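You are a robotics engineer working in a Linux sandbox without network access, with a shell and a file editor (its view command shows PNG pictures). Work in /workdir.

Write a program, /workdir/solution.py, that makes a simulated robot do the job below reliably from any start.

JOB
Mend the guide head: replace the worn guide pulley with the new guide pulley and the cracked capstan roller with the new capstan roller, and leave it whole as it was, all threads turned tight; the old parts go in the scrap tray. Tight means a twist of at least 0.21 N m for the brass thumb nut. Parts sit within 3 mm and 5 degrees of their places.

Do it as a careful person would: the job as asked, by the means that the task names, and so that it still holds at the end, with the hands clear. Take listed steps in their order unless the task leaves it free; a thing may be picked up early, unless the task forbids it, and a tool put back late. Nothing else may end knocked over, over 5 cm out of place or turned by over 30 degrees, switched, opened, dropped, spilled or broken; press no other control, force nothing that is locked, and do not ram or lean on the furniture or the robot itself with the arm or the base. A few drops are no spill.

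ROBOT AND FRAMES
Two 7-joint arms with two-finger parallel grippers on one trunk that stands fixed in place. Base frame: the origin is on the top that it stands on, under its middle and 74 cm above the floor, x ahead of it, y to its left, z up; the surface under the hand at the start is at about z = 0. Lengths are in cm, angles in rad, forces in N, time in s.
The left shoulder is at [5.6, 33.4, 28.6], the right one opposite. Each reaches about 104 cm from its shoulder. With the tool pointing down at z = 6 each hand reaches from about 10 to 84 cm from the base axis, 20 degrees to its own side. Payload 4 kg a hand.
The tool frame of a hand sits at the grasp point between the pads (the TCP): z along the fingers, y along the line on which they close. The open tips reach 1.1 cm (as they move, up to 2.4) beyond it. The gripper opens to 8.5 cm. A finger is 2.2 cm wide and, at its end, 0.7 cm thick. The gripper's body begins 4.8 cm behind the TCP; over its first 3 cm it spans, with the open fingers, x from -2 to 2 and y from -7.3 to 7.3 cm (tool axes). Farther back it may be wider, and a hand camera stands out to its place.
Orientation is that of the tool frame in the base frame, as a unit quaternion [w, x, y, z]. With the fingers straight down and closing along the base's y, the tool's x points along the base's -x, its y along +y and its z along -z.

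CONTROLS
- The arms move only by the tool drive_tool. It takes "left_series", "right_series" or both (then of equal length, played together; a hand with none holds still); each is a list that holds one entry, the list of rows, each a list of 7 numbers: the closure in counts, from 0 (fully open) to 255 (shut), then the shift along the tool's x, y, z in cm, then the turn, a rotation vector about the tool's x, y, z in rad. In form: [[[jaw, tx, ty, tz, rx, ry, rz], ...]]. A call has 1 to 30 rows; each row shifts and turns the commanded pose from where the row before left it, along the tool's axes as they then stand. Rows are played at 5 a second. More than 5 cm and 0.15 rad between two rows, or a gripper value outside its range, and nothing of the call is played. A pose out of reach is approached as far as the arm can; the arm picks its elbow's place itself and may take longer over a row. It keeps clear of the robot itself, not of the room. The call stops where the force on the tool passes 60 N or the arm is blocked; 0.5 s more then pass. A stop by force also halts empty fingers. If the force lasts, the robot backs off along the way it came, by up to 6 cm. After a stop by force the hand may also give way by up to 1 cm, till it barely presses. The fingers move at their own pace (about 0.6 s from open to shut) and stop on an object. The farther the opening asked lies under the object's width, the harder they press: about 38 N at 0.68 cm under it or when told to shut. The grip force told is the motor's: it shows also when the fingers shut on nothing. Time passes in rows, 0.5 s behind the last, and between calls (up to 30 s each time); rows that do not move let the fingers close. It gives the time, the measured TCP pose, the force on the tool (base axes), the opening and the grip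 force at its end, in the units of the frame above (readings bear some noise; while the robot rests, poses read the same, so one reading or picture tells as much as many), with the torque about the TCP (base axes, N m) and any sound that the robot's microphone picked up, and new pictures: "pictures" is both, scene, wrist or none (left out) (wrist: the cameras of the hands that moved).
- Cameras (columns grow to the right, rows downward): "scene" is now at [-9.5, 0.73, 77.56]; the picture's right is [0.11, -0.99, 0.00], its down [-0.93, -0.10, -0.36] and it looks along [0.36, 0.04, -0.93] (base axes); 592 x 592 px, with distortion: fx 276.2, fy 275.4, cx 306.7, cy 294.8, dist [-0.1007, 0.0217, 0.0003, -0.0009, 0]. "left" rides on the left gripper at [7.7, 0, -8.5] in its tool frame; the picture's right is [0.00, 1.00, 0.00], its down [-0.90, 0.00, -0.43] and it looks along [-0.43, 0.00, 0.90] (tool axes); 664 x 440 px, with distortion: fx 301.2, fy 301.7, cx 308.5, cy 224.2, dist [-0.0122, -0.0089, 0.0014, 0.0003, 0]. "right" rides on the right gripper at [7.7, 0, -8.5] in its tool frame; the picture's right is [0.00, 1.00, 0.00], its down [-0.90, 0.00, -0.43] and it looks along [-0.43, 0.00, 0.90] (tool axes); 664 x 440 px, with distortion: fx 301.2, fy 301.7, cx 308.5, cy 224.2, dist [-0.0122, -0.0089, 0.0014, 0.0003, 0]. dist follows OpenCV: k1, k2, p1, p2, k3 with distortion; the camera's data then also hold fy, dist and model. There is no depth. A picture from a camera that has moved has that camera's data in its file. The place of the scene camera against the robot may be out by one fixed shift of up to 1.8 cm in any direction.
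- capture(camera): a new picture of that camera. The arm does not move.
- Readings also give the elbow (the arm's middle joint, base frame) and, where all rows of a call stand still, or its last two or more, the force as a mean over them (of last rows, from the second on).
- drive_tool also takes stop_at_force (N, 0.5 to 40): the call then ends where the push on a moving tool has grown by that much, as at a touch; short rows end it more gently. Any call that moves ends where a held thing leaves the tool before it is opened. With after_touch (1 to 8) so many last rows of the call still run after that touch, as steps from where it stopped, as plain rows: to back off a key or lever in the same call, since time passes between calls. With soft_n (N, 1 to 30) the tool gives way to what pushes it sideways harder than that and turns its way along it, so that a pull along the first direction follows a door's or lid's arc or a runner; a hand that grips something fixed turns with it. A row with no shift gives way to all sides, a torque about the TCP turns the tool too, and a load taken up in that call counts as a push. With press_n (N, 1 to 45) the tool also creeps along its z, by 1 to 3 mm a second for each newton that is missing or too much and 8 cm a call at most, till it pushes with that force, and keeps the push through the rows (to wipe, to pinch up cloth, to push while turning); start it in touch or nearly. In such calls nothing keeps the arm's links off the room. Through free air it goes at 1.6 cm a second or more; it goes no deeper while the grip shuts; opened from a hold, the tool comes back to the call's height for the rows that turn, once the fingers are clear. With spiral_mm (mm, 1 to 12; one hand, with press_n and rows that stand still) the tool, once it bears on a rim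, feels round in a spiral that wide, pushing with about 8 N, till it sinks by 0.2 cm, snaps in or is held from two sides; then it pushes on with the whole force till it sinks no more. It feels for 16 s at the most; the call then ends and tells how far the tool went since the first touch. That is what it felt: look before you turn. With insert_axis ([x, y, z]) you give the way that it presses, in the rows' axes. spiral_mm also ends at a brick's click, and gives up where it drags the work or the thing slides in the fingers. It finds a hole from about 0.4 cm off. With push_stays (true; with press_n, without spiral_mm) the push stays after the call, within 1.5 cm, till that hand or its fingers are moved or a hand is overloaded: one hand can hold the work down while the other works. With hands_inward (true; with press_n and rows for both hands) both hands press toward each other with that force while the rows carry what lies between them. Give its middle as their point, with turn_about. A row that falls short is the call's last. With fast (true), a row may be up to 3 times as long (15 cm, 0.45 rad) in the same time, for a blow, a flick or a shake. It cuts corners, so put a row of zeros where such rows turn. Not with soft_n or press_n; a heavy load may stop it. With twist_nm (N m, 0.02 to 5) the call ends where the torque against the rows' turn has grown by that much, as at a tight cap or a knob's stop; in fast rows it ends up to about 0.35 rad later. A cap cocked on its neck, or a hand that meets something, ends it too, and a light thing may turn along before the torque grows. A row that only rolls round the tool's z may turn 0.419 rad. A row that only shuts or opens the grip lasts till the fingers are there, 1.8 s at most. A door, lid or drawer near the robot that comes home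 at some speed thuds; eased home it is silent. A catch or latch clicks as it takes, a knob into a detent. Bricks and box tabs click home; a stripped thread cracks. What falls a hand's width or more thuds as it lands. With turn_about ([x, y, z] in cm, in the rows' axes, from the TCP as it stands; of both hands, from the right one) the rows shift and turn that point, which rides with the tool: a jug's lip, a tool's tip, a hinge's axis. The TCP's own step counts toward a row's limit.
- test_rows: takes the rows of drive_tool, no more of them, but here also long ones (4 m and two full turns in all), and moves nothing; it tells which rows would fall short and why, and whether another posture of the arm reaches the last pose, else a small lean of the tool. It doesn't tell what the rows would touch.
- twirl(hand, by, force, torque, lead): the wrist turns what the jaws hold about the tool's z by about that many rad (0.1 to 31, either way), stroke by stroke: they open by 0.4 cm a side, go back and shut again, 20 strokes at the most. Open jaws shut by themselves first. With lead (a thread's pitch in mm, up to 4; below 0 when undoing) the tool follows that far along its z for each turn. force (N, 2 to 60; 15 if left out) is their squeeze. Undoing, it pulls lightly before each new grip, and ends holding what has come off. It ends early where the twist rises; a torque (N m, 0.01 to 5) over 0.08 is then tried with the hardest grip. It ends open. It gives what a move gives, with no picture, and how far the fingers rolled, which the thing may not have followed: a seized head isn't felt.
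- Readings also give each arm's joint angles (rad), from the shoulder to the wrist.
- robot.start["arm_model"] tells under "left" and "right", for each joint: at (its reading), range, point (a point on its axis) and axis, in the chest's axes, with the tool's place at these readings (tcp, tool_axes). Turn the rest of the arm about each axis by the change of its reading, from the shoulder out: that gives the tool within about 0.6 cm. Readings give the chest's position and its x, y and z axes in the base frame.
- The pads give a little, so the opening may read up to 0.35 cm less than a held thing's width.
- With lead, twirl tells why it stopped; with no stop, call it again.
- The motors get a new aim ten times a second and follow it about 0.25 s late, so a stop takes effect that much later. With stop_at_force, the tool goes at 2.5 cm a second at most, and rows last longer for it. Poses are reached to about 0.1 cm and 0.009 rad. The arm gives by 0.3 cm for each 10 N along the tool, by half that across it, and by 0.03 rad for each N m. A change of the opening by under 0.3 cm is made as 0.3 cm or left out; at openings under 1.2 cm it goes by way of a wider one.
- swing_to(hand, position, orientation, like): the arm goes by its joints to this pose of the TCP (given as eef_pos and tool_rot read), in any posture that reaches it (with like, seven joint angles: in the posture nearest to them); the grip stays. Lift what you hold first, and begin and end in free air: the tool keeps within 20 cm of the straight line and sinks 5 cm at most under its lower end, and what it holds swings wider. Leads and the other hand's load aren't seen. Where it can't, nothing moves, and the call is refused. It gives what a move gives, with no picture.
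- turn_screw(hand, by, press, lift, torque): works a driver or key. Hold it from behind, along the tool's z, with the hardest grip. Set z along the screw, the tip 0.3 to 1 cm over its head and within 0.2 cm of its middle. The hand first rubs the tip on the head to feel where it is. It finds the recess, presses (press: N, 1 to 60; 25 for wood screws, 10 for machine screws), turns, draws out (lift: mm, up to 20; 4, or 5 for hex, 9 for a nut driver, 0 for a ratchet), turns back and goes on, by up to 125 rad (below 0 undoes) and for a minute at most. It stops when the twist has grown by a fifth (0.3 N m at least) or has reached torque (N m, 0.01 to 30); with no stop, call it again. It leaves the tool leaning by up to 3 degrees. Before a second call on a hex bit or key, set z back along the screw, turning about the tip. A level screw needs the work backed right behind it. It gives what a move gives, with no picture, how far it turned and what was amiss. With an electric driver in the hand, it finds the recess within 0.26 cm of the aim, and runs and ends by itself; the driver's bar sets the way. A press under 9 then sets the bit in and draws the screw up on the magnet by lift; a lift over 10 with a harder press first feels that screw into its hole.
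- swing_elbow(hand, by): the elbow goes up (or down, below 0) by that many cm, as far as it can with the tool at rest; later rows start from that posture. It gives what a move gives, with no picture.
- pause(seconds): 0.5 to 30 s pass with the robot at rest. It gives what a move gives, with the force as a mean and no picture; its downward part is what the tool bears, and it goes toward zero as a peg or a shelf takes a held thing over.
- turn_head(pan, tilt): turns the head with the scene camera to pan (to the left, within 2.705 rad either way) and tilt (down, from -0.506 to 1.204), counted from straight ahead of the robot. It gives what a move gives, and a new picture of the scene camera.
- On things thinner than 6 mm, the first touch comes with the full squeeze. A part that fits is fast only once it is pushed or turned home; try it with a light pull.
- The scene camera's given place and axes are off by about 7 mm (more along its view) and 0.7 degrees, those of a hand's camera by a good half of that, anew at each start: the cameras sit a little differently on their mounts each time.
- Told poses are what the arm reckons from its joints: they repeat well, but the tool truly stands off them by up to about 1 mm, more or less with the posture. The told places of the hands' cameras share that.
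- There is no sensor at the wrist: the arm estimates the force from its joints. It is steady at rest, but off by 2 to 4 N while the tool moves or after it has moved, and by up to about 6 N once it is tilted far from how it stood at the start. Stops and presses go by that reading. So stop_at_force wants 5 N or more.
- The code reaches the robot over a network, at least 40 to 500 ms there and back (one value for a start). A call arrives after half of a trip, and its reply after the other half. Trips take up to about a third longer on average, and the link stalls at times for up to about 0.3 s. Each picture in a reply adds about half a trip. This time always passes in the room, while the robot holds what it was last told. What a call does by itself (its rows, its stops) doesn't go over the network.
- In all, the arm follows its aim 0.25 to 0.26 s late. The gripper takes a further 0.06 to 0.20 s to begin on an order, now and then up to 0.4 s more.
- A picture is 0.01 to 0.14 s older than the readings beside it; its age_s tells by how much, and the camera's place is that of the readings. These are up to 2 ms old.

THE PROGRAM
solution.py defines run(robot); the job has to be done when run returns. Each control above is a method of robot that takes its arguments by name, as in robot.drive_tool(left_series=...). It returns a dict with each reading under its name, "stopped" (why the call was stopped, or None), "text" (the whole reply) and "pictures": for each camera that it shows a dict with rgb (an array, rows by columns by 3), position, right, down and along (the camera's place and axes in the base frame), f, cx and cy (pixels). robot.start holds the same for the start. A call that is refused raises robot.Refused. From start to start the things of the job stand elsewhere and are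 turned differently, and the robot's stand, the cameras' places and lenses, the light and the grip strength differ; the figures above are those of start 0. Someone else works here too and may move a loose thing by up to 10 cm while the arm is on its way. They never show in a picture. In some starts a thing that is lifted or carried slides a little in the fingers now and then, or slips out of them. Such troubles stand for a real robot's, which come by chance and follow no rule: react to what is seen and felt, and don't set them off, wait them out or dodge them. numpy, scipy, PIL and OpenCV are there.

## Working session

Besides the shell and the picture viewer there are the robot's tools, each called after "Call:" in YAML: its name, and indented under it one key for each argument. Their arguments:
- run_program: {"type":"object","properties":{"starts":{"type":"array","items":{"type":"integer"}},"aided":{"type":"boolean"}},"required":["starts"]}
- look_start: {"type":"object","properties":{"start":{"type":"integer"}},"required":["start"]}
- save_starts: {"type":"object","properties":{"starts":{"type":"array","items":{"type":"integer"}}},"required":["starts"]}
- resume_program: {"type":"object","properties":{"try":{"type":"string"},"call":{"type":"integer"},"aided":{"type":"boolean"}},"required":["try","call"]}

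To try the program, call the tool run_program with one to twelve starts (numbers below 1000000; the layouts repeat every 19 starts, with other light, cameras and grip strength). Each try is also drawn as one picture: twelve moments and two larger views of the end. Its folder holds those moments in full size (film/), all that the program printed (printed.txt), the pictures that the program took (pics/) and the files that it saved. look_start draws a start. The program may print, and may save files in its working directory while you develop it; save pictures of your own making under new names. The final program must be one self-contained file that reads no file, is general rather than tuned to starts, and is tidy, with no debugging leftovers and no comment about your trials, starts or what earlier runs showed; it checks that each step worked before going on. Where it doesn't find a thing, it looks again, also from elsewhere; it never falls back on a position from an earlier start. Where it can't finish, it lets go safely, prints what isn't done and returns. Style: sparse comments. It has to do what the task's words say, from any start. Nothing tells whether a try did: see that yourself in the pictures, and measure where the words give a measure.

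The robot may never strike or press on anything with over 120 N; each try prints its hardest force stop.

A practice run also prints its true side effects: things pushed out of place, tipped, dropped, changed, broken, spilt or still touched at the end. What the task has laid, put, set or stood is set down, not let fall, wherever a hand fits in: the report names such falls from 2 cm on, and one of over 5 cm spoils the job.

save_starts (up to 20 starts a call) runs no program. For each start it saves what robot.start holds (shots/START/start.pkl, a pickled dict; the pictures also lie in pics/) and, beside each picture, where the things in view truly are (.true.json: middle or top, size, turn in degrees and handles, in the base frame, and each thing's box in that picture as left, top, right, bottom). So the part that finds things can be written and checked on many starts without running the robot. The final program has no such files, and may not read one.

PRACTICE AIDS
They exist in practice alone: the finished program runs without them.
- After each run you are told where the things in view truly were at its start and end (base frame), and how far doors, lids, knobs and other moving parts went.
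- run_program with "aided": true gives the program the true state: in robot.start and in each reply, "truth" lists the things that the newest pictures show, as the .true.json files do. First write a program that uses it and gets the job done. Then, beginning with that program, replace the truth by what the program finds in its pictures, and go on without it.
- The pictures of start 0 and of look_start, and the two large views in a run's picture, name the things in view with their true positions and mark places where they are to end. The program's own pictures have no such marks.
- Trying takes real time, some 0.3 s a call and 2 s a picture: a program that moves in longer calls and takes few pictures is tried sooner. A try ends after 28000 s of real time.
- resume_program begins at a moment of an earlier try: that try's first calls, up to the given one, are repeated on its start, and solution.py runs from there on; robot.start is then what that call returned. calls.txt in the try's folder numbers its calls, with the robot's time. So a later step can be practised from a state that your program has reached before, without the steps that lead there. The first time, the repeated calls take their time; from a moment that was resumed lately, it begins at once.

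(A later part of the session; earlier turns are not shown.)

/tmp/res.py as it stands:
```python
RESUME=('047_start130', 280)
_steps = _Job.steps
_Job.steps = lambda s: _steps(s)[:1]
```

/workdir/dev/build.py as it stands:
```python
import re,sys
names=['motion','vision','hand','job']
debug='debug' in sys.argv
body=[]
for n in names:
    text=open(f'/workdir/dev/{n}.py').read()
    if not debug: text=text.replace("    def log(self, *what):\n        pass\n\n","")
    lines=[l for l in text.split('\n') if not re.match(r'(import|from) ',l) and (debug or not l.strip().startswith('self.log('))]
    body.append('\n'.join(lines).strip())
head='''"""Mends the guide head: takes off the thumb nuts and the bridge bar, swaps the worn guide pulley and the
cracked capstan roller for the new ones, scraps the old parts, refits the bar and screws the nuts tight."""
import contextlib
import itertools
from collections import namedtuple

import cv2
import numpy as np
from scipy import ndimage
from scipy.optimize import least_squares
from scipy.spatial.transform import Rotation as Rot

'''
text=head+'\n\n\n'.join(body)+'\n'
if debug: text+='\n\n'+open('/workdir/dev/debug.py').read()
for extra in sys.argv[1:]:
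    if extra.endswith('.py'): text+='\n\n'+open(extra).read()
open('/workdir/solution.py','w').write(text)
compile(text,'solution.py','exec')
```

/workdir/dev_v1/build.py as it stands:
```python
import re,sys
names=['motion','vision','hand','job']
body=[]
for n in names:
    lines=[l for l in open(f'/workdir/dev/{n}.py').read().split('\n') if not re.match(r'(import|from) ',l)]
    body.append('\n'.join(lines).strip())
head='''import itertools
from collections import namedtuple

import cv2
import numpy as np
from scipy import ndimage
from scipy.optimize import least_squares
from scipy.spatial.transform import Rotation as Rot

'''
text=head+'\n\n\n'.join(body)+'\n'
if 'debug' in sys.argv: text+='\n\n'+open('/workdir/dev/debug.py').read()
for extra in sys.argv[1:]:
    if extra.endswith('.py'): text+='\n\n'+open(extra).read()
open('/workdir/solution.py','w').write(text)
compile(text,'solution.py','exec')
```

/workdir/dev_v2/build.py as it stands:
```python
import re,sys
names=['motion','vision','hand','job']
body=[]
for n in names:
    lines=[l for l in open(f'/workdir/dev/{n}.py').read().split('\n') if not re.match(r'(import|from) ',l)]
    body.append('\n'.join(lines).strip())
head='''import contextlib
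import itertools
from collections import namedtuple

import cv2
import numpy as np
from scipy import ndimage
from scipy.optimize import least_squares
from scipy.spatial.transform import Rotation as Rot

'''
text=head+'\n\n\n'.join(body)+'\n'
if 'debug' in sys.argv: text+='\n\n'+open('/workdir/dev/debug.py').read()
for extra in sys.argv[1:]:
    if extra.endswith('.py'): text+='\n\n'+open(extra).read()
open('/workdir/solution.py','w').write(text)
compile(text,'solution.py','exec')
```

```bash
cd /workdir; dev/L 048_start130 170 | grep -v -E "regripped|on to|test |torque grew| ! " | head -50; sed -i "1s/.*/RESUME=('045_start104', 393)/" /tmp/res.py; python3 dev/build.py debug /tmp/res.py
```

```text
[281 492s] STEP screw a thumb nut tight
[294 509s] study nut [24.2 -0.12 0. ] 3 True q 0.90 [23.99 -0.21 0.76] [-0. 0.01 -1. ] fallen True 
[295 509s] spot nut True from z 12.51 [ 28.68 -10.55 0. ] q 1.00 
[299 509s] grip right turn -150.00 lean -35.00 along 0 open 4.70 room 1.09 cost 6.22
[307 534s] set_down [37.75 -4.74 0. ] 270.27 lean 55.63 []
[326 580s] study nut [38.03 -3.67 0. ] 3 True q 0.84 [38. -3.88 1.41] [-0. 1. 0.01] fallen True 
[327 580s] spot nut True from z 12.51 [ 28.66 -10.55 0. ] q 1.00 
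[328 580s] grip right turn 180.00 lean -15.00 along 0 open 4.70 room 2.00 cost 2.85
[335 598s] set_down [37.75 -6.24 0. ] 300.27 lean 60.00 []
 # 337 604.20 stopped in row 7 (right hand): the held thing left the tool; the commanded pose is now the measured one [38.36, -7.24, 9.46] [33.01, 65.19, 38.01]
PRINT screw_on nut: it slipped out of the fingers
[337 604s] RECOVER
[351 624s] study nut [37.78 -6.23 0. ] 6 False q 0.13 
[360 644s] study nut [ 50.01 -23.1 0. ] 3 True q 0.88 [ 50.36 -23.81 0.76] [-0. 0. -1.] fallen True 
[361 644s] grip right turn 0.00 lean -35.00 along 0 open 4.70 room 4.12 cost 5.62
[368 660s] set_down [ 43.73 -12.23 0. ] 300.22 lean 54.61 []
[385 691s] study nut [ 42.77 -11.79 0. ] 3 True q 0.88 [ 42.84 -11.9 1.4 ] [-0.49 0.87 0.01] fallen True 
[386 691s] grip right turn 0.00 lean 45.00 along 0 open 4.70 room 3.70 cost 2.47
[393 707s] set_down [ 39.23 -13.73 0. ] 300.22 lean -35.00 []
[410 740s] study nut [ 39.37 -13.51 0. ] 3 True q 0.91 [ 39.38 -13.55 0.75] [0. 0. 1.] fallen False 
[411 740s] spot nut False from z 12.53 [ 28.66 -10.55 0. ]
[412 740s] grip right turn 0.00 lean 0.00 along 0 open 4.70 room 5.62 cost 0.00
 # 420 756.40 stopped in row 4 (right hand): the held thing left the tool; the commanded pose is now the measured one [39.42, -13.7, 9.65] [33.0, 65.19, 38.01]
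PRINT screw_on nut: it slipped out of the fingers
[420 756s] RECOVER
[434 775s] study nut [ 39.42 -13.65 0. ] 6 False q 0.03 
[443 795s] study nut [ 44.8 -25.99 0. ] 3 True q 0.91 [ 45.02 -26.62 0.75] [-0. -0. -1.] fallen True 
[444 795s] grip right turn 0.00 lean -35.00 along 0 open 4.70 room 8.46 cost 5.63
[451 810s] set_down [ 43.77 -12.23 0. ] 300.20 lean 55.13 []
[468 840s] study nut [ 43.62 -11.34 0. ] 3 True q 0.91 [ 43.74 -11.52 1.4 ] [-0.49 0.87 0. ] fallen True 
[469 840s] grip right turn 0.00 lean 45.00 along 0 open 4.70 room 3.41 cost 2.48
[476 855s] set_down [ 43.77 -10.73 0. ] 330.20 lean -35.00 []
[494 889s] study nut [ 43.79 -10.55 0. ] 3 True q 0.91 [ 43.85 -10.6 0.75] [0. 0. 1.] fallen False 
[495 889s] grip right turn 15.00 lean 0.00 along 0 open 4.70 room 2.60 cost 0.03
[507 912s] inspect True [-0.14 -0.02 2.61] was [-0.04 0. 2.61] tilt [0.11 0.49] q 0.98 w 2.73 
[512 917s] touch 5.19 [-0.01 -0.03 0.59] [-0.3 0.4 1.6]
[513 918s] press 5.19 [-1. -0.4 5.5]
[515 926s] first 5.10 [-0.11 0.11 0.5 ] [-3.9 1.1 1.3] [1.8, -2.61, 57.39]
[572 1042s] seat error [ 0.01 0. -0.11]
[572 1042s] check nut True q 1.00 
[572 1042s] RECOVER
PRINT The guide head is mended.
```

Call:
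resume_program:
  try: "045_start104"
  call: 393
  aided: false

```text
start 104: the program ran to its end; ended at 993 s after 145 calls; force stops 0; side effects: none; picture: runs/049_start104/film.png
truly, at the start (base frame, cm): guide pulley middle [30.5, 15.8, 2.3], turned -90.0 degrees; capstan roller middle [7.8, 8.1, 1.1], turned -2.0 degrees; guide pulley middle [41.9, 1.5, 1.1], turned -180.0 degrees; bridge bar middle [30.5, 10.0, 4.1], turned -90.0 degrees; brass thumb nut middle [30.5, 20.0, 5.3], turned -90.0 degrees; brass thumb nut middle [30.5, 0.0, 5.3], turned -90.0 degrees; worn guide pulley middle [30.5, 4.2, 2.3], turned -90.0 degrees; cracked capstan roller middle [30.5, 10.0, 2.3], turned -90.0 degrees; scrap tray top [31.0, 34.0, 0.4], turned -90.0 degrees; leaflet middle [58.4, 10.3, 13.3], turned -86.0 degrees; guide head plate middle [30.5, 10.0, 2.7], turned -90.0 degrees; clamp knob middle [34.0, 56.5, 1.0], turned 0.0 degrees; unpolished connector middle [24.0, 52.1, 3.6], turned -90.0 degrees; unpolished connector middle [24.0, 55.3, 3.6], turned -90.0 degrees; unpolished connector middle [24.0, 58.5, 3.6], turned -90.0 degrees; scrap tray middle [31.0, 34.0, 1.8], turned -90.0 degrees
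truly, at the end (base frame, cm): guide pulley middle [30.6, 15.7, 2.3], turned -90.0 degrees; capstan roller middle [30.6, 9.9, 2.3], turned 28.0 degrees; guide pulley middle [30.6, 4.1, 2.3], turned -165.0 degrees; bridge bar middle [30.6, 9.9, 4.1], turned -90.0 degrees; brass thumb nut middle [9.2, 17.8, 0.8], turned 105.0 degrees; brass thumb nut middle [30.6, -0.1, 5.3], turned -63.0 degrees; worn guide pulley middle [28.2, 31.7, 1.5], turned -90.0 degrees; cracked capstan roller middle [33.7, 36.1, 1.5], turned -90.0 degrees; scrap tray top [31.0, 34.0, 0.4], turned -90.0 degrees; unpolished connector middle [24.0, 64.9, 3.6], turned -90.0 degrees; unpolished connector middle [24.0, 61.7, 3.6], turned -90.0 degrees; unpolished connector middle [24.0, 58.5, 3.6], turned -90.0 degrees; brass collar middle [34.0, 65.5, 0.6], turned 0.0 degrees; unpolished connector middle [24.0, 55.3, 3.6], turned -90.0 degrees; clamp knob middle [34.0, 56.5, 1.0], turned 0.0 degrees; unpolished connector middle [24.0, 52.1, 3.6], turned -90.0 degrees
The guide head is mended.
```

```bash
cd /workdir; dev/L 049_start104 150 | grep -E "study|grip |PRINT|check"; python3 dev/build.py; dev/py dev/lint.py; wc -l solution.py; grep -n -E "self\.log|RESUME|pickle|open\(|truth|debug" solution.py; echo "--- comments"; grep -n "#" solution.py; cp solution.py dev/final_candidate.py; md5sum solution.py
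```

```text
[407 730s] study nut [ 29.56 -11.76 0. ] 3 True q 0.87 [ 29.38 -12.02 0.78] [ 0.02 -0. -1. ] fallen True 
[408 730s] grip right turn -45.00 lean -35.00 along 0 open 4.70 room 2.77 cost 5.70
[432 781s] study nut [ 33.09 -11.77 0. ] 3 True q 0.85 [ 33.11 -11.91 1.42] [-0.01 1. 0.03] fallen True 
[433 781s] grip right turn 0.00 lean 45.00 along 0 open 4.70 room 1.07 cost 2.70
[457 830s] study nut [ 35.39 -12.72 0. ] 3 True q 0.92 [ 35.31 -12.75 0.75] [0. 0. 1.] fallen False 
[458 830s] grip right turn 0.00 lean 0.00 along 0 open 4.70 room 5.52 cost 0.00
[535 984s] check nut True q 1.00 
PRINT The guide head is mended.
undefined {}
unknown attrs set()
unused []
long []
1704 solution.py
--- comments
65:# Sizes in cm. A part's own frame has its origin in the middle of its foot.
232:# An outline has a row for each point: its place, its tangent, its outward direction, and whether
233:# the shape's tone rises (1), falls (-1) or just changes (0) that way.
296:# A footprint is a box of half sides `half`, rounded by `radius`; `grip` is the TCP's height over the foot.
297:# `outline` holds the crisp edges of a part that lies flat, `body` all that shows from any side.
769:    # An upturned nut's head lies so low that only that corner gets a hold on it.
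815:    # ---- Where things are
882:    # ---- Looking
1211:    # ---- Taking and setting down
1442:                # A glint on a nut's rim can look like a tilt, so a nut that was taken anew counts as level.
1461:    # ---- The thumb nuts
1546:    # ---- The steps of the job
1611:        # The bar would tip in the fingers if it were pushed harder while an end rests on a stud.
756dc843440a837ca348ca3dd4048e89  solution.py
```

Call:
run_program:
  starts: [134,135,136,137,138,139,140,141,142,143,144,145]
  aided: false

```text
start 134: the program ran to its end; ended at 957 s after 483 calls; force stops 0; side effects: none; picture: runs/050_start134/film.png
truly, at the start (base frame, cm): guide pulley middle [30.5, 15.8, 2.3], turned -90.0 degrees; capstan roller middle [28.2, -24.4, 1.1], turned -176.0 degrees; guide pulley middle [16.7, -15.9, 1.1], turned 55.0 degrees; bridge bar middle [30.5, 10.0, 4.1], turned -90.0 degrees; brass thumb nut middle [30.5, 20.0, 5.3], turned -90.0 degrees; brass thumb nut middle [30.5, 0.0, 5.3], turned -90.0 degrees; worn guide pulley middle [30.5, 4.2, 2.3], turned -90.0 degrees; cracked capstan roller middle [30.5, 10.0, 2.3], turned -90.0 degrees; scrap tray top [31.0, 34.0, 0.4], turned -90.0 degrees; guide head plate middle [30.5, 10.0, 2.7], turned -90.0 degrees; leaflet middle [60.5, 2.3, 13.3], turned -78.0 degrees; clamp knob middle [34.0, 56.5, 1.0], turned 0.0 degrees; brass collar middle [34.0, 65.5, 0.6], turned 0.0 degrees; unpolished connector middle [24.0, 52.1, 3.6], turned -90.0 degrees; unpolished connector middle [24.0, 55.3, 3.6], turned -90.0 degrees; unpolished connector middle [24.0, 58.5, 3.6], turned -90.0 degrees
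truly, at the end (base frame, cm): guide pulley middle [30.5, 16.0, 2.3], turned -90.0 degrees; capstan roller middle [30.5, 10.2, 2.3], turned -177.0 degrees; guide pulley middle [30.6, 4.4, 2.3], turned 56.0 degrees; bridge bar middle [30.5, 10.2, 4.1], turned -90.0 degrees; brass thumb nut middle [30.5, 20.2, 5.3], turned 80.0 degrees; brass thumb nut middle [30.6, 0.2, 5.3], turned 48.0 degrees; worn guide pulley middle [28.4, 31.8, 1.5], turned -90.0 degrees; cracked capstan roller middle [33.8, 36.3, 1.5], turned -90.0 degrees; scrap tray top [31.0, 34.0, 0.4], turned -90.0 degrees; unpolished connector middle [24.0, 64.9, 3.6], turned -90.0 degrees; unpolished connector middle [24.0, 61.7, 3.6], turned -90.0 degrees; unpolished connector middle [24.0, 58.5, 3.6], turned -90.0 degrees; brass collar middle [34.0, 65.5, 0.6], turned 0.0 degrees; unpolished connector middle [24.0, 55.3, 3.6], turned -90.0 degrees; clamp knob middle [34.0, 56.5, 1.0], turned 0.0 degrees; unpolished connector middle [24.0, 52.1, 3.6], turned -90.0 degrees
The guide head is mended.

start 135: the program ran to its end; ended at 807 s after 443 calls; force stops 0; side effects: none; picture: runs/050_start135/film.png
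truly, at the start (base frame, cm): guide pulley middle [30.5, 15.8, 2.3], turned -90.0 degrees; capstan roller middle [29.3, -12.0, 1.1], turned -62.0 degrees; guide pulley middle [40.3, -11.8, 1.1], turned 30.0 degrees; bridge bar middle [30.5, 10.0, 4.1], turned -90.0 degrees; brass thumb nut middle [30.5, 20.0, 5.3], turned -90.0 degrees; brass thumb nut middle [30.5, 0.0, 5.3], turned -90.0 degrees; worn guide pulley middle [30.5, 4.2, 2.3], turned -90.0 degrees; cracked capstan roller middle [30.5, 10.0, 2.3], turned -90.0 degrees; scrap tray top [31.0, 34.0, 0.4], turned -90.0 degrees; scrap tray middle [31.0, 34.0, 1.8], turned -90.0 degrees; leaflet middle [54.2, 17.0, 13.3], turned -98.0 degrees; guide head plate middle [30.5, 10.0, 2.7], turned -90.0 degrees; clamp knob middle [34.0, 56.5, 1.0], turned 0.0 degrees; unpolished connector middle [24.0, 52.1, 3.6], turned -90.0 degrees; brass collar middle [34.0, 65.5, 0.6], turned 0.0 degrees
truly, at the end (base frame, cm): guide pulley middle [30.5, 15.2, 2.3], turned -90.0 degrees; capstan roller middle [30.5, 9.4, 2.3], turned -62.0 degrees; guide pulley middle [30.6, 3.6, 2.3], turned 15.0 degrees; bridge bar middle [30.6, 9.5, 4.1], turned -90.0 degrees; brass thumb nut middle [30.5, 19.4, 5.3], turned 75.0 degrees; brass thumb nut middle [30.6, -0.6, 5.3], turned 59.0 degrees; worn guide pulley middle [28.3, 31.9, 1.5], turned -91.0 degrees; cracked capstan roller middle [33.6, 36.3, 1.5], turned -90.0 degrees; scrap tray top [31.0, 34.0, 0.4], turned -90.0 degrees; unpolished connector middle [24.0, 61.7, 3.6], turned -90.0 degrees; unpolished connector middle [24.0, 58.5, 3.6], turned -90.0 degrees; brass collar middle [34.0, 65.5, 0.6], turned 0.0 degrees; unpolished connector middle [24.0, 55.3, 3.6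], turned -90.0 degrees; clamp knob middle [34.0, 56.5, 1.0], turned 0.0 degrees; unpolished connector middle [24.0, 52.1, 3.6], turned -90.0 degrees; eight-way polishing jig middle [30.5, 80.0, 5.6], turned -90.0 degrees
The guide head is mended.

start 136: the program ran to its end; ended at 877 s after 463 calls; force stops 0; side effects: none; picture: runs/050_start136/film.png
truly, at the start (base frame, cm): guide pulley middle [30.5, 20.8, 2.3], turned -90.0 degrees; capstan roller middle [18.2, -4.0, 1.1], turned -36.0 degrees; guide pulley middle [18.1, -12.5, 1.1], turned -146.0 degrees; bridge bar middle [30.5, 15.0, 4.1], turned -90.0 degrees; brass thumb nut middle [30.5, 25.0, 5.3], turned -90.0 degrees; brass thumb nut middle [30.5, 5.0, 5.3], turned -90.0 degrees; worn guide pulley middle [30.5, 9.2, 2.3], turned -90.0 degrees; cracked capstan roller middle [30.5, 15.0, 2.3], turned -90.0 degrees; scrap tray top [31.0, 39.0, 0.4], turned -90.0 degrees; leaflet middle [55.7, 12.3, 13.3], turned -78.0 degrees; guide head plate middle [30.5, 15.0, 2.7], turned -90.0 degrees; clamp knob middle [34.0, 61.5, 1.0], turned 0.0 degrees; scrap tray middle [31.0, 39.0, 1.8], turned -90.0 degrees; unpolished connector middle [24.0, 57.1, 3.6], turned -90.0 degrees; unpolished connector middle [24.0, 60.3, 3.6], turned -90.0 degrees; unpolished connector middle [24.0, 63.5, 3.6], turned -90.0 degrees
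truly, at the end (base frame, cm): guide pulley middle [30.6, 20.3, 2.3], turned -90.0 degrees; capstan roller middle [30.6, 14.5, 2.3], turned -51.0 degrees; guide pulley middle [30.6, 8.7, 2.3], turned -145.0 degrees; bridge bar middle [30.5, 14.6, 4.1], turned -90.0 degrees; brass thumb nut middle [30.6, 24.5, 5.3], turned 69.0 degrees; brass thumb nut middle [30.6, 4.5, 5.3], turned 64.0 degrees; worn guide pulley middle [28.3, 36.9, 1.5], turned -90.0 degrees; cracked capstan roller middle [33.6, 41.3, 1.5], turned -90.0 degrees; scrap tray top [31.0, 39.0, 0.4], turned -90.0 degrees; unpolished connector middle [24.0, 66.7, 3.6], turned -90.0 degrees; unpolished connector middle [24.0, 63.5, 3.6], turned -90.0 degrees; unpolished connector middle [24.0, 69.9, 3.6], turned -90.0 degrees; unpolished connector middle [24.0, 60.3, 3.6], turned -90.0 degrees; clamp knob middle [34.0, 61.5, 1.0], turned 0.0 degrees; unpolished connector middle [24.0, 57.1, 3.6], turned -90.0 degrees; brass collar middle [34.0, 70.5, 0.6], turned 0.0 degrees
The guide head is mended.

start 137: the program ran to its end; ended at 875 s after 447 calls; force stops 0; side effects: none; picture: runs/050_start137/film.png
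truly, at the start (base frame, cm): guide pulley middle [25.5, 20.8, 2.3], turned -90.0 degrees; capstan roller middle [27.7, -3.4, 1.1], turned 33.0 degrees; guide pulley middle [13.4, 6.1, 1.1], turned 121.0 degrees; bridge bar middle [25.5, 15.0, 4.1], turned -90.0 degrees; brass thumb nut middle [25.5, 25.0, 5.3], turned -90.0 degrees; brass thumb nut middle [25.5, 5.0, 5.3], turned -90.0 degrees; worn guide pulley middle [25.5, 9.2, 2.3], turned -90.0 degrees; cracked capstan roller middle [25.5, 15.0, 2.3], turned -90.0 degrees; scrap tray top [26.0, 39.0, 0.4], turned -90.0 degrees; clamp knob middle [29.0, 61.5, 1.0], turned 0.0 degrees; scrap tray middle [26.0, 39.0, 1.8], turned -90.0 degrees; leaflet middle [55.0, 24.3, 13.3], turned -82.0 degrees; brass collar middle [29.0, 70.5, 0.6], turned 0.0 degrees; guide head plate middle [25.5, 15.0, 2.7], turned -90.0 degrees; leaflet middle [51.9, 85.0, 13.3], turned -90.0 degrees; unpolished connector middle [19.0, 69.9, 3.6], turned -90.0 degrees
truly, at the end (base frame, cm): guide pulley middle [25.9, 21.1, 2.3], turned -90.0 degrees; capstan roller middle [25.9, 15.3, 2.3], turned 34.0 degrees; guide pulley middle [25.9, 9.5, 2.3], turned 151.0 degrees; bridge bar middle [25.9, 15.3, 4.1], turned -90.0 degrees; brass thumb nut middle [25.9, 25.2, 5.3], turned 108.0 degrees; brass thumb nut middle [26.0, 5.2, 5.3], turned 64.0 degrees; worn guide pulley middle [23.3, 36.8, 1.5], turned -90.0 degrees; cracked capstan roller middle [28.8, 41.3, 1.5], turned -90.0 degrees; scrap tray top [26.0, 39.0, 0.4], turned -90.0 degrees; clamp knob middle [29.0, 61.5, 1.0], turned 0.0 degrees; unpolished connector middle [19.0, 63.5, 3.6], turned -90.0 degrees; brass collar middle [29.0, 70.5, 0.6], turned 0.0 degrees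; unpolished connector middle [19.0, 60.3, 3.6], turned -90.0 degrees; leaflet middle [51.9, 85.0, 13.3], turned -90.0 degrees; eight-way polishing jig middle [25.5, 85.0, 5.6], turned -90.0 degrees
The guide head is mended.

start 138: the program ran to its end; ended at 865 s after 462 calls; force stops 0; side effects: none; picture: runs/050_start138/film.png
truly, at the start (base frame, cm): guide pulley middle [30.5, 0.8, 2.3], turned -90.0 degrees; capstan roller middle [41.6, -6.9, 1.1], turned 117.0 degrees; guide pulley middle [25.8, -21.5, 1.1], turned -26.0 degrees; bridge bar middle [30.5, -5.0, 4.1], turned -90.0 degrees; brass thumb nut middle [30.5, 5.0, 5.3], turned -90.0 degrees; brass thumb nut middle [30.5, -15.0, 5.3], turned -90.0 degrees; worn guide pulley middle [30.5, -10.8, 2.3], turned -90.0 degrees; cracked capstan roller middle [30.5, -5.0, 2.3], turned -90.0 degrees; scrap tray top [31.0, 19.0, 0.4], turned -90.0 degrees; leaflet middle [61.3, 1.0, 13.3], turned -96.0 degrees; scrap tray middle [31.0, 19.0, 1.8], turned -90.0 degrees; guide head plate middle [30.5, -5.0, 2.7], turned -90.0 degrees; unpolished connector middle [24.0, 37.1, 3.6], turned -90.0 degrees; clamp knob middle [34.0, 41.5, 1.0], turned 0.0 degrees; unpolished connector middle [24.0, 40.3, 3.6], turned -90.0 degrees; unpolished connector middle [24.0, 43.5, 3.6], turned -90.0 degrees
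truly, at the end (base frame, cm): guide pulley middle [30.8, 0.4, 2.3], turned -90.0 degrees; capstan roller middle [30.9, -5.4, 2.3], turned 161.0 degrees; guide pulley middle [30.9, -11.2, 2.3], turned -27.0 degrees; bridge bar middle [30.9, -5.3, 4.1], turned -90.0 degrees; brass thumb nut middle [30.8, 4.6, 5.3], turned 67.0 degrees; brass thumb nut middle [30.9, -15.4, 5.3], turned 51.0 degrees; worn guide pulley middle [28.4, 16.9, 1.5], turned -90.0 degrees; cracked capstan roller middle [33.7, 21.3, 1.5], turned -90.0 degrees; scrap tray top [31.0, 19.0, 0.4], turned -90.0 degrees; eight-way polishing jig middle [30.5, 65.0, 5.6], turned -90.0 degrees; leaflet middle [56.9, 65.0, 13.3], turned -90.0 degrees; unpolished connector middle [24.0, 49.9, 3.6], turned -90.0 degrees; brass collar middle [34.0, 50.5, 0.6], turned 0.0 degrees; unpolished connector middle [24.0, 46.7, 3.6], turned -90.0 degrees; star clamp middle [35.0, 82.0, 1.7], turned -80.0 degrees; unpolished connector middle [24.0, 43.5, 3.6], turned -90.0 degrees
The guide head is mended.

start 139: the program ran to its end; ended at 835 s after 471 calls; force stops 0; side effects: none; picture: runs/050_start139/film.png
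truly, at the start (base frame, cm): guide pulley middle [25.5, -4.2, 2.3], turned -90.0 degrees; capstan roller middle [22.6, -31.2, 1.1], turned -156.0 degrees; guide pulley middle [15.2, -1.3, 1.1], turned -133.0 degrees; bridge bar middle [25.5, -10.0, 4.1], turned -90.0 degrees; brass thumb nut middle [25.5, 0.0, 5.3], turned -90.0 degrees; brass thumb nut middle [25.5, -20.0, 5.3], turned -90.0 degrees; worn guide pulley middle [25.5, -15.8, 2.3], turned -90.0 degrees; cracked capstan roller middle [25.5, -10.0, 2.3], turned -90.0 degrees; scrap tray top [26.0, 14.0, 0.4], turned -90.0 degrees; leaflet middle [47.1, -21.0, 13.3], turned -98.0 degrees; scrap tray middle [26.0, 14.0, 1.8], turned -90.0 degrees; guide head plate middle [25.5, -10.0, 2.7], turned -90.0 degrees; clamp knob middle [29.0, 36.5, 1.0], turned 0.0 degrees; unpolished connector middle [19.0, 32.1, 3.6], turned -90.0 degrees; unpolished connector middle [19.0, 35.3, 3.6], turned -90.0 degrees; unpolished connector middle [19.0, 38.5, 3.6], turned -90.0 degrees
truly, at the end (base frame, cm): guide pulley middle [25.4, -4.3, 2.3], turned -90.0 degrees; capstan roller middle [25.4, -10.1, 2.3], turned 85.0 degrees; guide pulley middle [25.4, -15.9, 2.3], turned -42.0 degrees; bridge bar middle [25.4, -10.1, 4.1], turned -90.0 degrees; brass thumb nut middle [25.3, -0.1, 5.3], turned 60.0 degrees; brass thumb nut middle [25.4, -20.1, 5.3], turned 25.0 degrees; worn guide pulley middle [23.3, 11.2, 1.5], turned -90.0 degrees; cracked capstan roller middle [28.6, 15.7, 1.5], turned -90.0 degrees; scrap tray top [26.0, 14.0, 0.4], turned -90.0 degrees; leaflet middle [51.9, 60.0, 13.3], turned -90.0 degrees; eight-way polishing jig middle [25.5, 60.0, 5.6], turned -90.0 degrees; star clamp middle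 [30.0, 77.0, 1.7], turned -80.0 degrees; brass collar middle [29.0, 45.5, 0.6], turned 0.0 degrees; unpolished connector middle [19.0, 41.7, 3.6], turned -90.0 degrees
survey : the arm fell short
The guide head is mended.

start 140: the program ran to its end; ended at 1304 s after 565 calls; force stops 0; side effects: none; picture: runs/050_start140/film.png
truly, at the start (base frame, cm): guide pulley middle [30.5, 0.8, 2.3], turned -90.0 degrees; capstan roller middle [23.6, -32.1, 1.1], turned 150.0 degrees; guide pulley middle [30.9, -21.9, 1.1], turned 121.0 degrees; bridge bar middle [30.5, -5.0, 4.1], turned -90.0 degrees; brass thumb nut middle [30.5, 5.0, 5.3], turned -90.0 degrees; brass thumb nut middle [30.5, -15.0, 5.3], turned -90.0 degrees; worn guide pulley middle [30.5, -10.8, 2.3], turned -90.0 degrees; cracked capstan roller middle [30.5, -5.0, 2.3], turned -90.0 degrees; scrap tray top [31.0, 19.0, 0.4], turned -90.0 degrees; leaflet middle [58.3, -13.0, 13.3], turned -97.0 degrees; scrap tray middle [31.0, 19.0, 1.8], turned -90.0 degrees; unpolished connector middle [24.0, 37.1, 3.6], turned -90.0 degrees; clamp knob middle [34.0, 41.5, 1.0], turned 0.0 degrees; guide head plate middle [30.5, -5.0, 2.7], turned -90.0 degrees; unpolished connector middle [24.0, 40.3, 3.6], turned -90.0 degrees; unpolished connector middle [24.0, 43.5, 3.6], turned -90.0 degrees
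truly, at the end (base frame, cm): guide pulley middle [30.2, 0.7, 2.3], turned -91.0 degrees; capstan roller middle [30.2, -5.1, 2.3], turned -167.0 degrees; guide pulley middle [30.2, -10.9, 2.3], turned 120.0 degrees; bridge bar middle [30.3, -5.1, 4.1], turned -90.0 degrees; brass thumb nut middle [30.2, 4.9, 5.3], turned 69.0 degrees; brass thumb nut middle [30.2, -15.1, 5.3], turned 75.0 degrees; worn guide pulley middle [27.5, 17.0, 1.5], turned -89.0 degrees; cracked capstan roller middle [36.0, 15.9, 3.0], turned 3.0 degrees; scrap tray top [31.0, 19.0, 0.4], turned -90.0 degrees; eight-way polishing jig middle [30.5, 65.0, 5.6], turned -90.0 degrees; leaflet middle [56.9, 65.0, 13.3], turned -90.0 degrees; unpolished connector middle [24.0, 49.9, 3.6], turned -90.0 degrees; brass collar middle [34.0, 50.5, 0.6], turned 0.0 degrees; unpolished connector middle [24.0, 46.7, 3.6], turned -90.0 degrees; star clamp middle [35.0, 82.0, 1.7], turned -80.0 degrees; unpolished connector middle [24.0, 43.5, 3.6], turned -90.0 degrees
scrap cracked capstan roller: it slipped out of the fingers
scrap cracked capstan roller: it has slid back onto the guide head
scrap cracked capstan roller: it slipped out of the fingers
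mount bridge bar: it slipped out of the fingers
The guide head is mended.

start 141: the program ran to its end; ended at 838 s after 453 calls; force stops 0; side effects: none; picture: runs/050_start141/film.png
truly, at the start (base frame, cm): guide pulley middle [30.5, 10.8, 2.3], turned -90.0 degrees; capstan roller middle [17.3, -5.4, 1.1], turned -15.0 degrees; guide pulley middle [28.2, -21.8, 1.1], turned 12.0 degrees; bridge bar middle [30.5, 5.0, 4.1], turned -90.0 degrees; brass thumb nut middle [30.5, 15.0, 5.3], turned -90.0 degrees; brass thumb nut middle [30.5, -5.0, 5.3], turned -90.0 degrees; worn guide pulley middle [30.5, -0.8, 2.3], turned -90.0 degrees; cracked capstan roller middle [30.5, 5.0, 2.3], turned -90.0 degrees; scrap tray top [31.0, 29.0, 0.4], turned -90.0 degrees; leaflet middle [56.6, -2.5, 13.3], turned -83.0 degrees; guide head plate middle [30.5, 5.0, 2.7], turned -90.0 degrees; clamp knob middle [34.0, 51.5, 1.0], turned 0.0 degrees; scrap tray middle [31.0, 29.0, 1.8], turned -90.0 degrees; unpolished connector middle [24.0, 47.1, 3.6], turned -90.0 degrees; unpolished connector middle [24.0, 50.3, 3.6], turned -90.0 degrees; leaflet middle [56.9, 75.0, 13.3], turned -90.0 degrees
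truly, at the end (base frame, cm): guide pulley middle [30.4, 11.0, 2.3], turned -90.0 degrees; capstan roller middle [30.5, 5.2, 2.3], turned -31.0 degrees; guide pulley middle [30.6, -0.6, 2.3], turned 13.0 degrees; bridge bar middle [30.5, 5.2, 4.1], turned -89.0 degrees; brass thumb nut middle [30.4, 15.2, 5.3], turned 95.0 degrees; brass thumb nut middle [30.6, -4.8, 5.3], turned -6.0 degrees; worn guide pulley middle [28.4, 27.0, 1.5], turned -91.0 degrees; cracked capstan roller middle [33.8, 31.2, 1.5], turned -90.0 degrees; scrap tray top [31.0, 29.0, 0.4], turned -90.0 degrees; unpolished connector middle [24.0, 59.9, 3.6], turned -90.0 degrees; unpolished connector middle [24.0, 56.7, 3.6], turned -90.0 degrees; brass collar middle [34.0, 60.5, 0.6], turned 0.0 degrees; unpolished connector middle [24.0, 53.5, 3.6], turned -90.0 degrees; leaflet middle [56.9, 75.0, 13.3], turned -90.0 degrees; unpolished connector middle [24.0, 50.3, 3.6], turned -90.0 degrees; clamp knob middle [34.0, 51.5, 1.0], turned 0.0 degrees
screw_on brass thumb nut: it is not where it was seen
The guide head is mended.

start 142: the program ran to its end; ended at 957 s after 442 calls; force stops 0; side effects: none; picture: runs/050_start142/film.png
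truly, at the start (base frame, cm): guide pulley middle [30.5, 15.8, 2.3], turned -90.0 degrees; capstan roller middle [7.8, 8.1, 1.1], turned -2.0 degrees; guide pulley middle [41.9, 1.5, 1.1], turned -180.0 degrees; bridge bar middle [30.5, 10.0, 4.1], turned -90.0 degrees; brass thumb nut middle [30.5, 20.0, 5.3], turned -90.0 degrees; brass thumb nut middle [30.5, 0.0, 5.3], turned -90.0 degrees; worn guide pulley middle [30.5, 4.2, 2.3], turned -90.0 degrees; cracked capstan roller middle [30.5, 10.0, 2.3], turned -90.0 degrees; scrap tray top [31.0, 34.0, 0.4], turned -90.0 degrees; clamp knob middle [34.0, 56.5, 1.0], turned 0.0 degrees; leaflet middle [58.4, 10.3, 13.3], turned -86.0 degrees; guide head plate middle [30.5, 10.0, 2.7], turned -90.0 degrees; scrap tray middle [31.0, 34.0, 1.8], turned -90.0 degrees; unpolished connector middle [24.0, 52.1, 3.6], turned -90.0 degrees; unpolished connector middle [24.0, 55.3, 3.6], turned -90.0 degrees; brass collar middle [34.0, 65.5, 0.6], turned 0.0 degrees
truly, at the end (base frame, cm): guide pulley middle [30.4, 16.0, 2.3], turned -91.0 degrees; capstan roller middle [30.3, 10.1, 2.3], turned 29.0 degrees; guide pulley middle [30.3, 4.3, 2.3], turned 137.0 degrees; bridge bar middle [30.4, 10.2, 4.1], turned -90.0 degrees; brass thumb nut middle [30.4, 20.1, 5.3], turned 79.0 degrees; brass thumb nut middle [30.2, 0.1, 5.3], turned 62.0 degrees; worn guide pulley middle [28.3, 31.9, 1.5], turned -90.0 degrees; cracked capstan roller middle [33.6, 36.3, 1.5], turned -91.0 degrees; scrap tray top [31.0, 34.0, 0.4], turned -90.0 degrees; unpolished connector middle [24.0, 64.9, 3.6], turned -90.0 degrees; unpolished connector middle [24.0, 61.7, 3.6], turned -90.0 degrees; unpolished connector middle [24.0,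 58.5, 3.6], turned -90.0 degrees; brass collar middle [34.0, 65.5, 0.6], turned 0.0 degrees; unpolished connector middle [24.0, 55.3, 3.6], turned -90.0 degrees; clamp knob middle [34.0, 56.5, 1.0], turned 0.0 degrees; unpolished connector middle [24.0, 52.1, 3.6], turned -90.0 degrees
The guide head is mended.

start 143: the program ran to its end; ended at 822 s after 442 calls; force stops 0; side effects: none; picture: runs/050_start143/film.png
truly, at the start (base frame, cm): guide pulley middle [25.5, 20.8, 2.3], turned -90.0 degrees; capstan roller middle [33.6, -7.5, 1.1], turned 23.0 degrees; guide pulley middle [15.6, 14.1, 1.1], turned 120.0 degrees; bridge bar middle [25.5, 15.0, 4.1], turned -90.0 degrees; brass thumb nut middle [25.5, 25.0, 5.3], turned -90.0 degrees; brass thumb nut middle [25.5, 5.0, 5.3], turned -90.0 degrees; worn guide pulley middle [25.5, 9.2, 2.3], turned -90.0 degrees; cracked capstan roller middle [25.5, 15.0, 2.3], turned -90.0 degrees; scrap tray top [26.0, 39.0, 0.4], turned -90.0 degrees; leaflet middle [53.4, 14.8, 13.3], turned -101.0 degrees; leaflet middle [51.9, 85.0, 13.3], turned -90.0 degrees; clamp knob middle [29.0, 61.5, 1.0], turned 0.0 degrees; brass collar middle [29.0, 70.5, 0.6], turned 0.0 degrees; guide head plate middle [25.5, 15.0, 2.7], turned -90.0 degrees; eight-way polishing jig middle [25.5, 85.0, 5.6], turned -90.0 degrees; scrap tray middle [26.0, 39.0, 1.8], turned -90.0 degrees
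truly, at the end (base frame, cm): guide pulley middle [25.2, 20.6, 2.3], turned -90.0 degrees; capstan roller middle [25.3, 14.8, 2.3], turned 23.0 degrees; guide pulley middle [25.2, 9.0, 2.3], turned 59.0 degrees; bridge bar middle [25.2, 14.8, 4.1], turned -90.0 degrees; brass thumb nut middle [25.2, 24.8, 5.3], turned 141.0 degrees; brass thumb nut middle [25.2, 4.8, 5.3], turned 73.0 degrees; worn guide pulley middle [23.4, 36.8, 1.5], turned -90.0 degrees; cracked capstan roller middle [28.7, 41.2, 1.5], turned -90.0 degrees; scrap tray top [26.0, 39.0, 0.4], turned -90.0 degrees; clamp knob middle [29.0, 61.5, 1.0], turned 0.0 degrees; brass collar middle [29.0, 70.5, 0.6], turned 0.0 degrees; unpolished connector middle [19.0, 60.3, 3.6], turned -90.0 degrees; leaflet middle [51.9, 85.0, 13.3], turned -90.0 degrees; eight-way polishing jig middle [25.5, 85.0, 5.6], turned -90.0 degrees
The guide head is mended.

start 144: the program ran to its end; ended at 861 s after 441 calls; force stops 0; side effects: none; picture: runs/050_start144/film.png
truly, at the start (base frame, cm): guide pulley middle [30.5, 10.8, 2.3], turned -90.0 degrees; capstan roller middle [20.6, -5.0, 1.1], turned 113.0 degrees; guide pulley middle [42.5, -7.1, 1.1], turned 138.0 degrees; bridge bar middle [30.5, 5.0, 4.1], turned -90.0 degrees; brass thumb nut middle [30.5, 15.0, 5.3], turned -90.0 degrees; brass thumb nut middle [30.5, -5.0, 5.3], turned -90.0 degrees; worn guide pulley middle [30.5, -0.8, 2.3], turned -90.0 degrees; cracked capstan roller middle [30.5, 5.0, 2.3], turned -90.0 degrees; scrap tray top [31.0, 29.0, 0.4], turned -90.0 degrees; scrap tray middle [31.0, 29.0, 1.8], turned -90.0 degrees; guide head plate middle [30.5, 5.0, 2.7], turned -90.0 degrees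; leaflet middle [59.4, 4.1, 13.3], turned -87.0 degrees; clamp knob middle [34.0, 51.5, 1.0], turned 0.0 degrees; unpolished connector middle [24.0, 47.1, 3.6], turned -90.0 degrees; unpolished connector middle [24.0, 50.3, 3.6], turned -90.0 degrees; unpolished connector middle [24.0, 53.5, 3.6], turned -90.0 degrees
truly, at the end (base frame, cm): guide pulley middle [30.5, 10.7, 2.3], turned -90.0 degrees; capstan roller middle [30.5, 4.8, 2.3], turned 173.0 degrees; guide pulley middle [30.4, -1.0, 2.3], turned 138.0 degrees; bridge bar middle [30.5, 4.8, 4.1], turned -91.0 degrees; brass thumb nut middle [30.5, 14.9, 5.3], turned 76.0 degrees; brass thumb nut middle [30.4, -5.1, 5.3], turned 60.0 degrees; worn guide pulley middle [28.4, 27.1, 1.5], turned -90.0 degrees; cracked capstan roller middle [33.7, 31.4, 1.5], turned -90.0 degrees; scrap tray top [31.0, 29.0, 0.4], turned -90.0 degrees; unpolished connector middle [24.0, 59.9, 3.6], turned -90.0 degrees; unpolished connector middle [24.0, 56.7, 3.6], turned -90.0 degrees; eight-way polishing jig middle [30.5, 75.0, 5.6], turned -90.0 degrees; brass collar middle [34.0, 60.5, 0.6], turned 0.0 degrees; unpolished connector middle [24.0, 53.5, 3.6], turned -90.0 degrees; leaflet middle [56.9, 75.0, 13.3], turned -90.0 degrees; unpolished connector middle [24.0, 50.3, 3.6], turned -90.0 degrees
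The guide head is mended.

start 145: the program ran to its end; ended at 1705 s after 729 calls; force stops 0; side effects: none; picture: runs/050_start145/film.png
truly, at the start (base frame, cm): guide pulley middle [30.5, 20.8, 2.3], turned -90.0 degrees; capstan roller middle [41.2, 9.0, 1.1], turned 139.0 degrees; guide pulley middle [18.9, -1.2, 1.1], turned -128.0 degrees; bridge bar middle [30.5, 15.0, 4.1], turned -90.0 degrees; brass thumb nut middle [30.5, 25.0, 5.3], turned -90.0 degrees; brass thumb nut middle [30.5, 5.0, 5.3], turned -90.0 degrees; worn guide pulley middle [30.5, 9.2, 2.3], turned -90.0 degrees; cracked capstan roller middle [30.5, 15.0, 2.3], turned -90.0 degrees; scrap tray top [31.0, 39.0, 0.4], turned -90.0 degrees; leaflet middle [56.9, 8.7, 13.3], turned -89.0 degrees; guide head plate middle [30.5, 15.0, 2.7], turned -90.0 degrees; scrap tray middle [31.0, 39.0, 1.8], turned -90.0 degrees; clamp knob middle [34.0, 61.5, 1.0], turned 0.0 degrees; unpolished connector middle [24.0, 57.1, 3.6], turned -90.0 degrees; unpolished connector middle [24.0, 60.3, 3.6], turned -90.0 degrees; unpolished connector middle [24.0, 63.5, 3.6], turned -90.0 degrees
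truly, at the end (base frame, cm): guide pulley middle [30.5, 20.6, 2.3], turned -90.0 degrees; capstan roller middle [30.5, 14.8, 2.3], turned 63.0 degrees; guide pulley middle [30.5, 9.1, 2.3], turned -158.0 degrees; bridge bar middle [30.5, 14.9, 4.1], turned -90.0 degrees; brass thumb nut middle [30.5, 24.9, 5.3], turned 104.0 degrees; brass thumb nut middle [30.5, 4.9, 5.3], turned -85.0 degrees; worn guide pulley middle [28.3, 36.8, 1.5], turned -90.0 degrees; cracked capstan roller middle [33.8, 41.2, 1.5], turned -91.0 degrees; scrap tray top [31.0, 39.0, 0.4], turned -90.0 degrees; unpolished connector middle [24.0, 66.7, 3.6], turned -90.0 degrees; unpolished connector middle [24.0, 63.5, 3.6], turned -90.0 degrees; unpolished connector middle [24.0, 69.9, 3.6], turned -90.0 degrees; unpolished connector middle [24.0, 60.3, 3.6], turned -90.0 degrees; clamp knob middle [34.0, 61.5, 1.0], turned 0.0 degrees; unpolished connector middle [24.0, 57.1, 3.6], turned -90.0 degrees; brass collar middle [34.0, 70.5, 0.6], turned 0.0 degrees
screw_on brass thumb nut: it slipped out of the fingers
screw_on brass thumb nut: it slipped out of the fingers
screw_on brass thumb nut: it slipped out of the fingers
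screw_on brass thumb nut: it slipped out of the fingers
The guide head is mended.
```

```bash
cd /workdir; md5sum solution.py; ls runs | tail -15; ls runs/050_start140 runs/050_start140/film; cat runs/050_start140/printed.txt
```

```text
756dc843440a837ca348ca3dd4048e89  solution.py
047_start133
048_start130
049_start104
050_start134
050_start135
050_start136
050_start137
050_start138
050_start139
050_start140
050_start141
050_start142
050_start143
050_start144
050_start145
runs/050_start140:
calls.txt
film
film.png
pics
printed.txt
solution.py

runs/050_start140/film:
00_0s.png
01_36s.png
02_85s.png
03_133s.png
04_196s.png
05_290s.png
06_447s.png
07_625s.png
08_815s.png
09_955s.png
10_1118s.png
11_1304s.png
scrap cracked capstan roller: it slipped out of the fingers
scrap cracked capstan roller: it has slid back onto the guide head
scrap cracked capstan roller: it slipped out of the fingers
mount bridge bar: it slipped out of the fingers
The guide head is mended.
```

View /workdir/runs/050_start140/film.png

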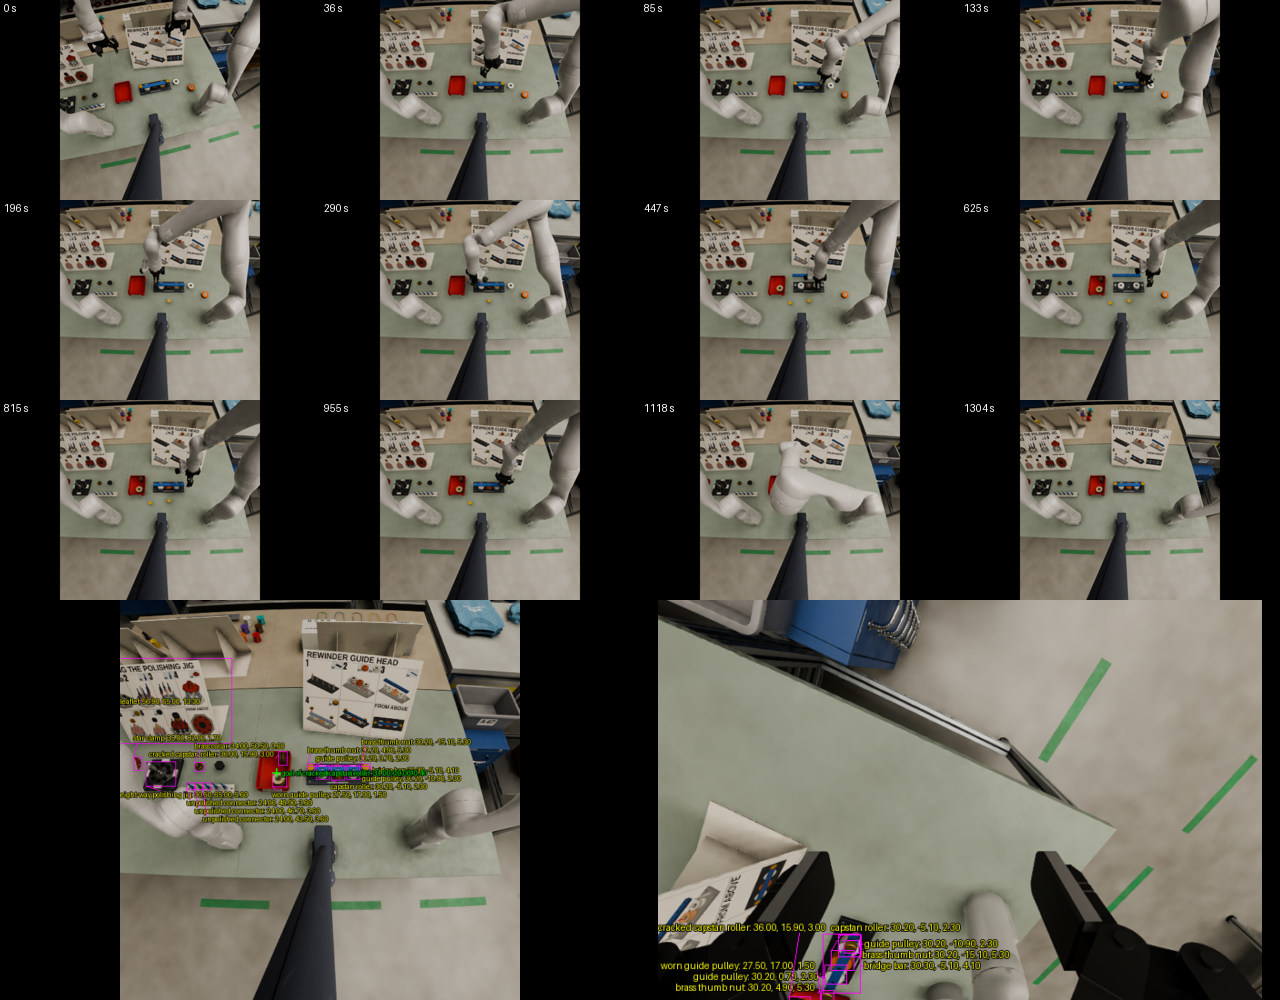

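```bash
cd /workdir; ls runs/050_start140/pics | tail -30; ls runs/050_start140/pics | wc -l; wc -l runs/050_start140/calls.txt; head -5 runs/050_start140/calls.txt
```

```text
580_right.json
580_right.png
582_right.json
582_right.png
584_right.json
584_right.png
587_right.json
587_right.png
590_right.json
590_right.png
593_right.json
593_right.png
596_right.json
596_right.png
599_right.json
599_right.png
602_right.json
602_right.png
606_right.json
606_right.png
609_right.json
609_right.png
612_right.json
612_right.png
614_right.json
614_right.png
616_right.json
616_right.png
618_right.json
618_right.png
258
565 runs/050_start140/calls.txt
1 5.7 s drive_tool
2 12.0 s drive_tool
3 13.7 s turn_head
4 21.2 s drive_tool
5 23.4 s drive_tool
```

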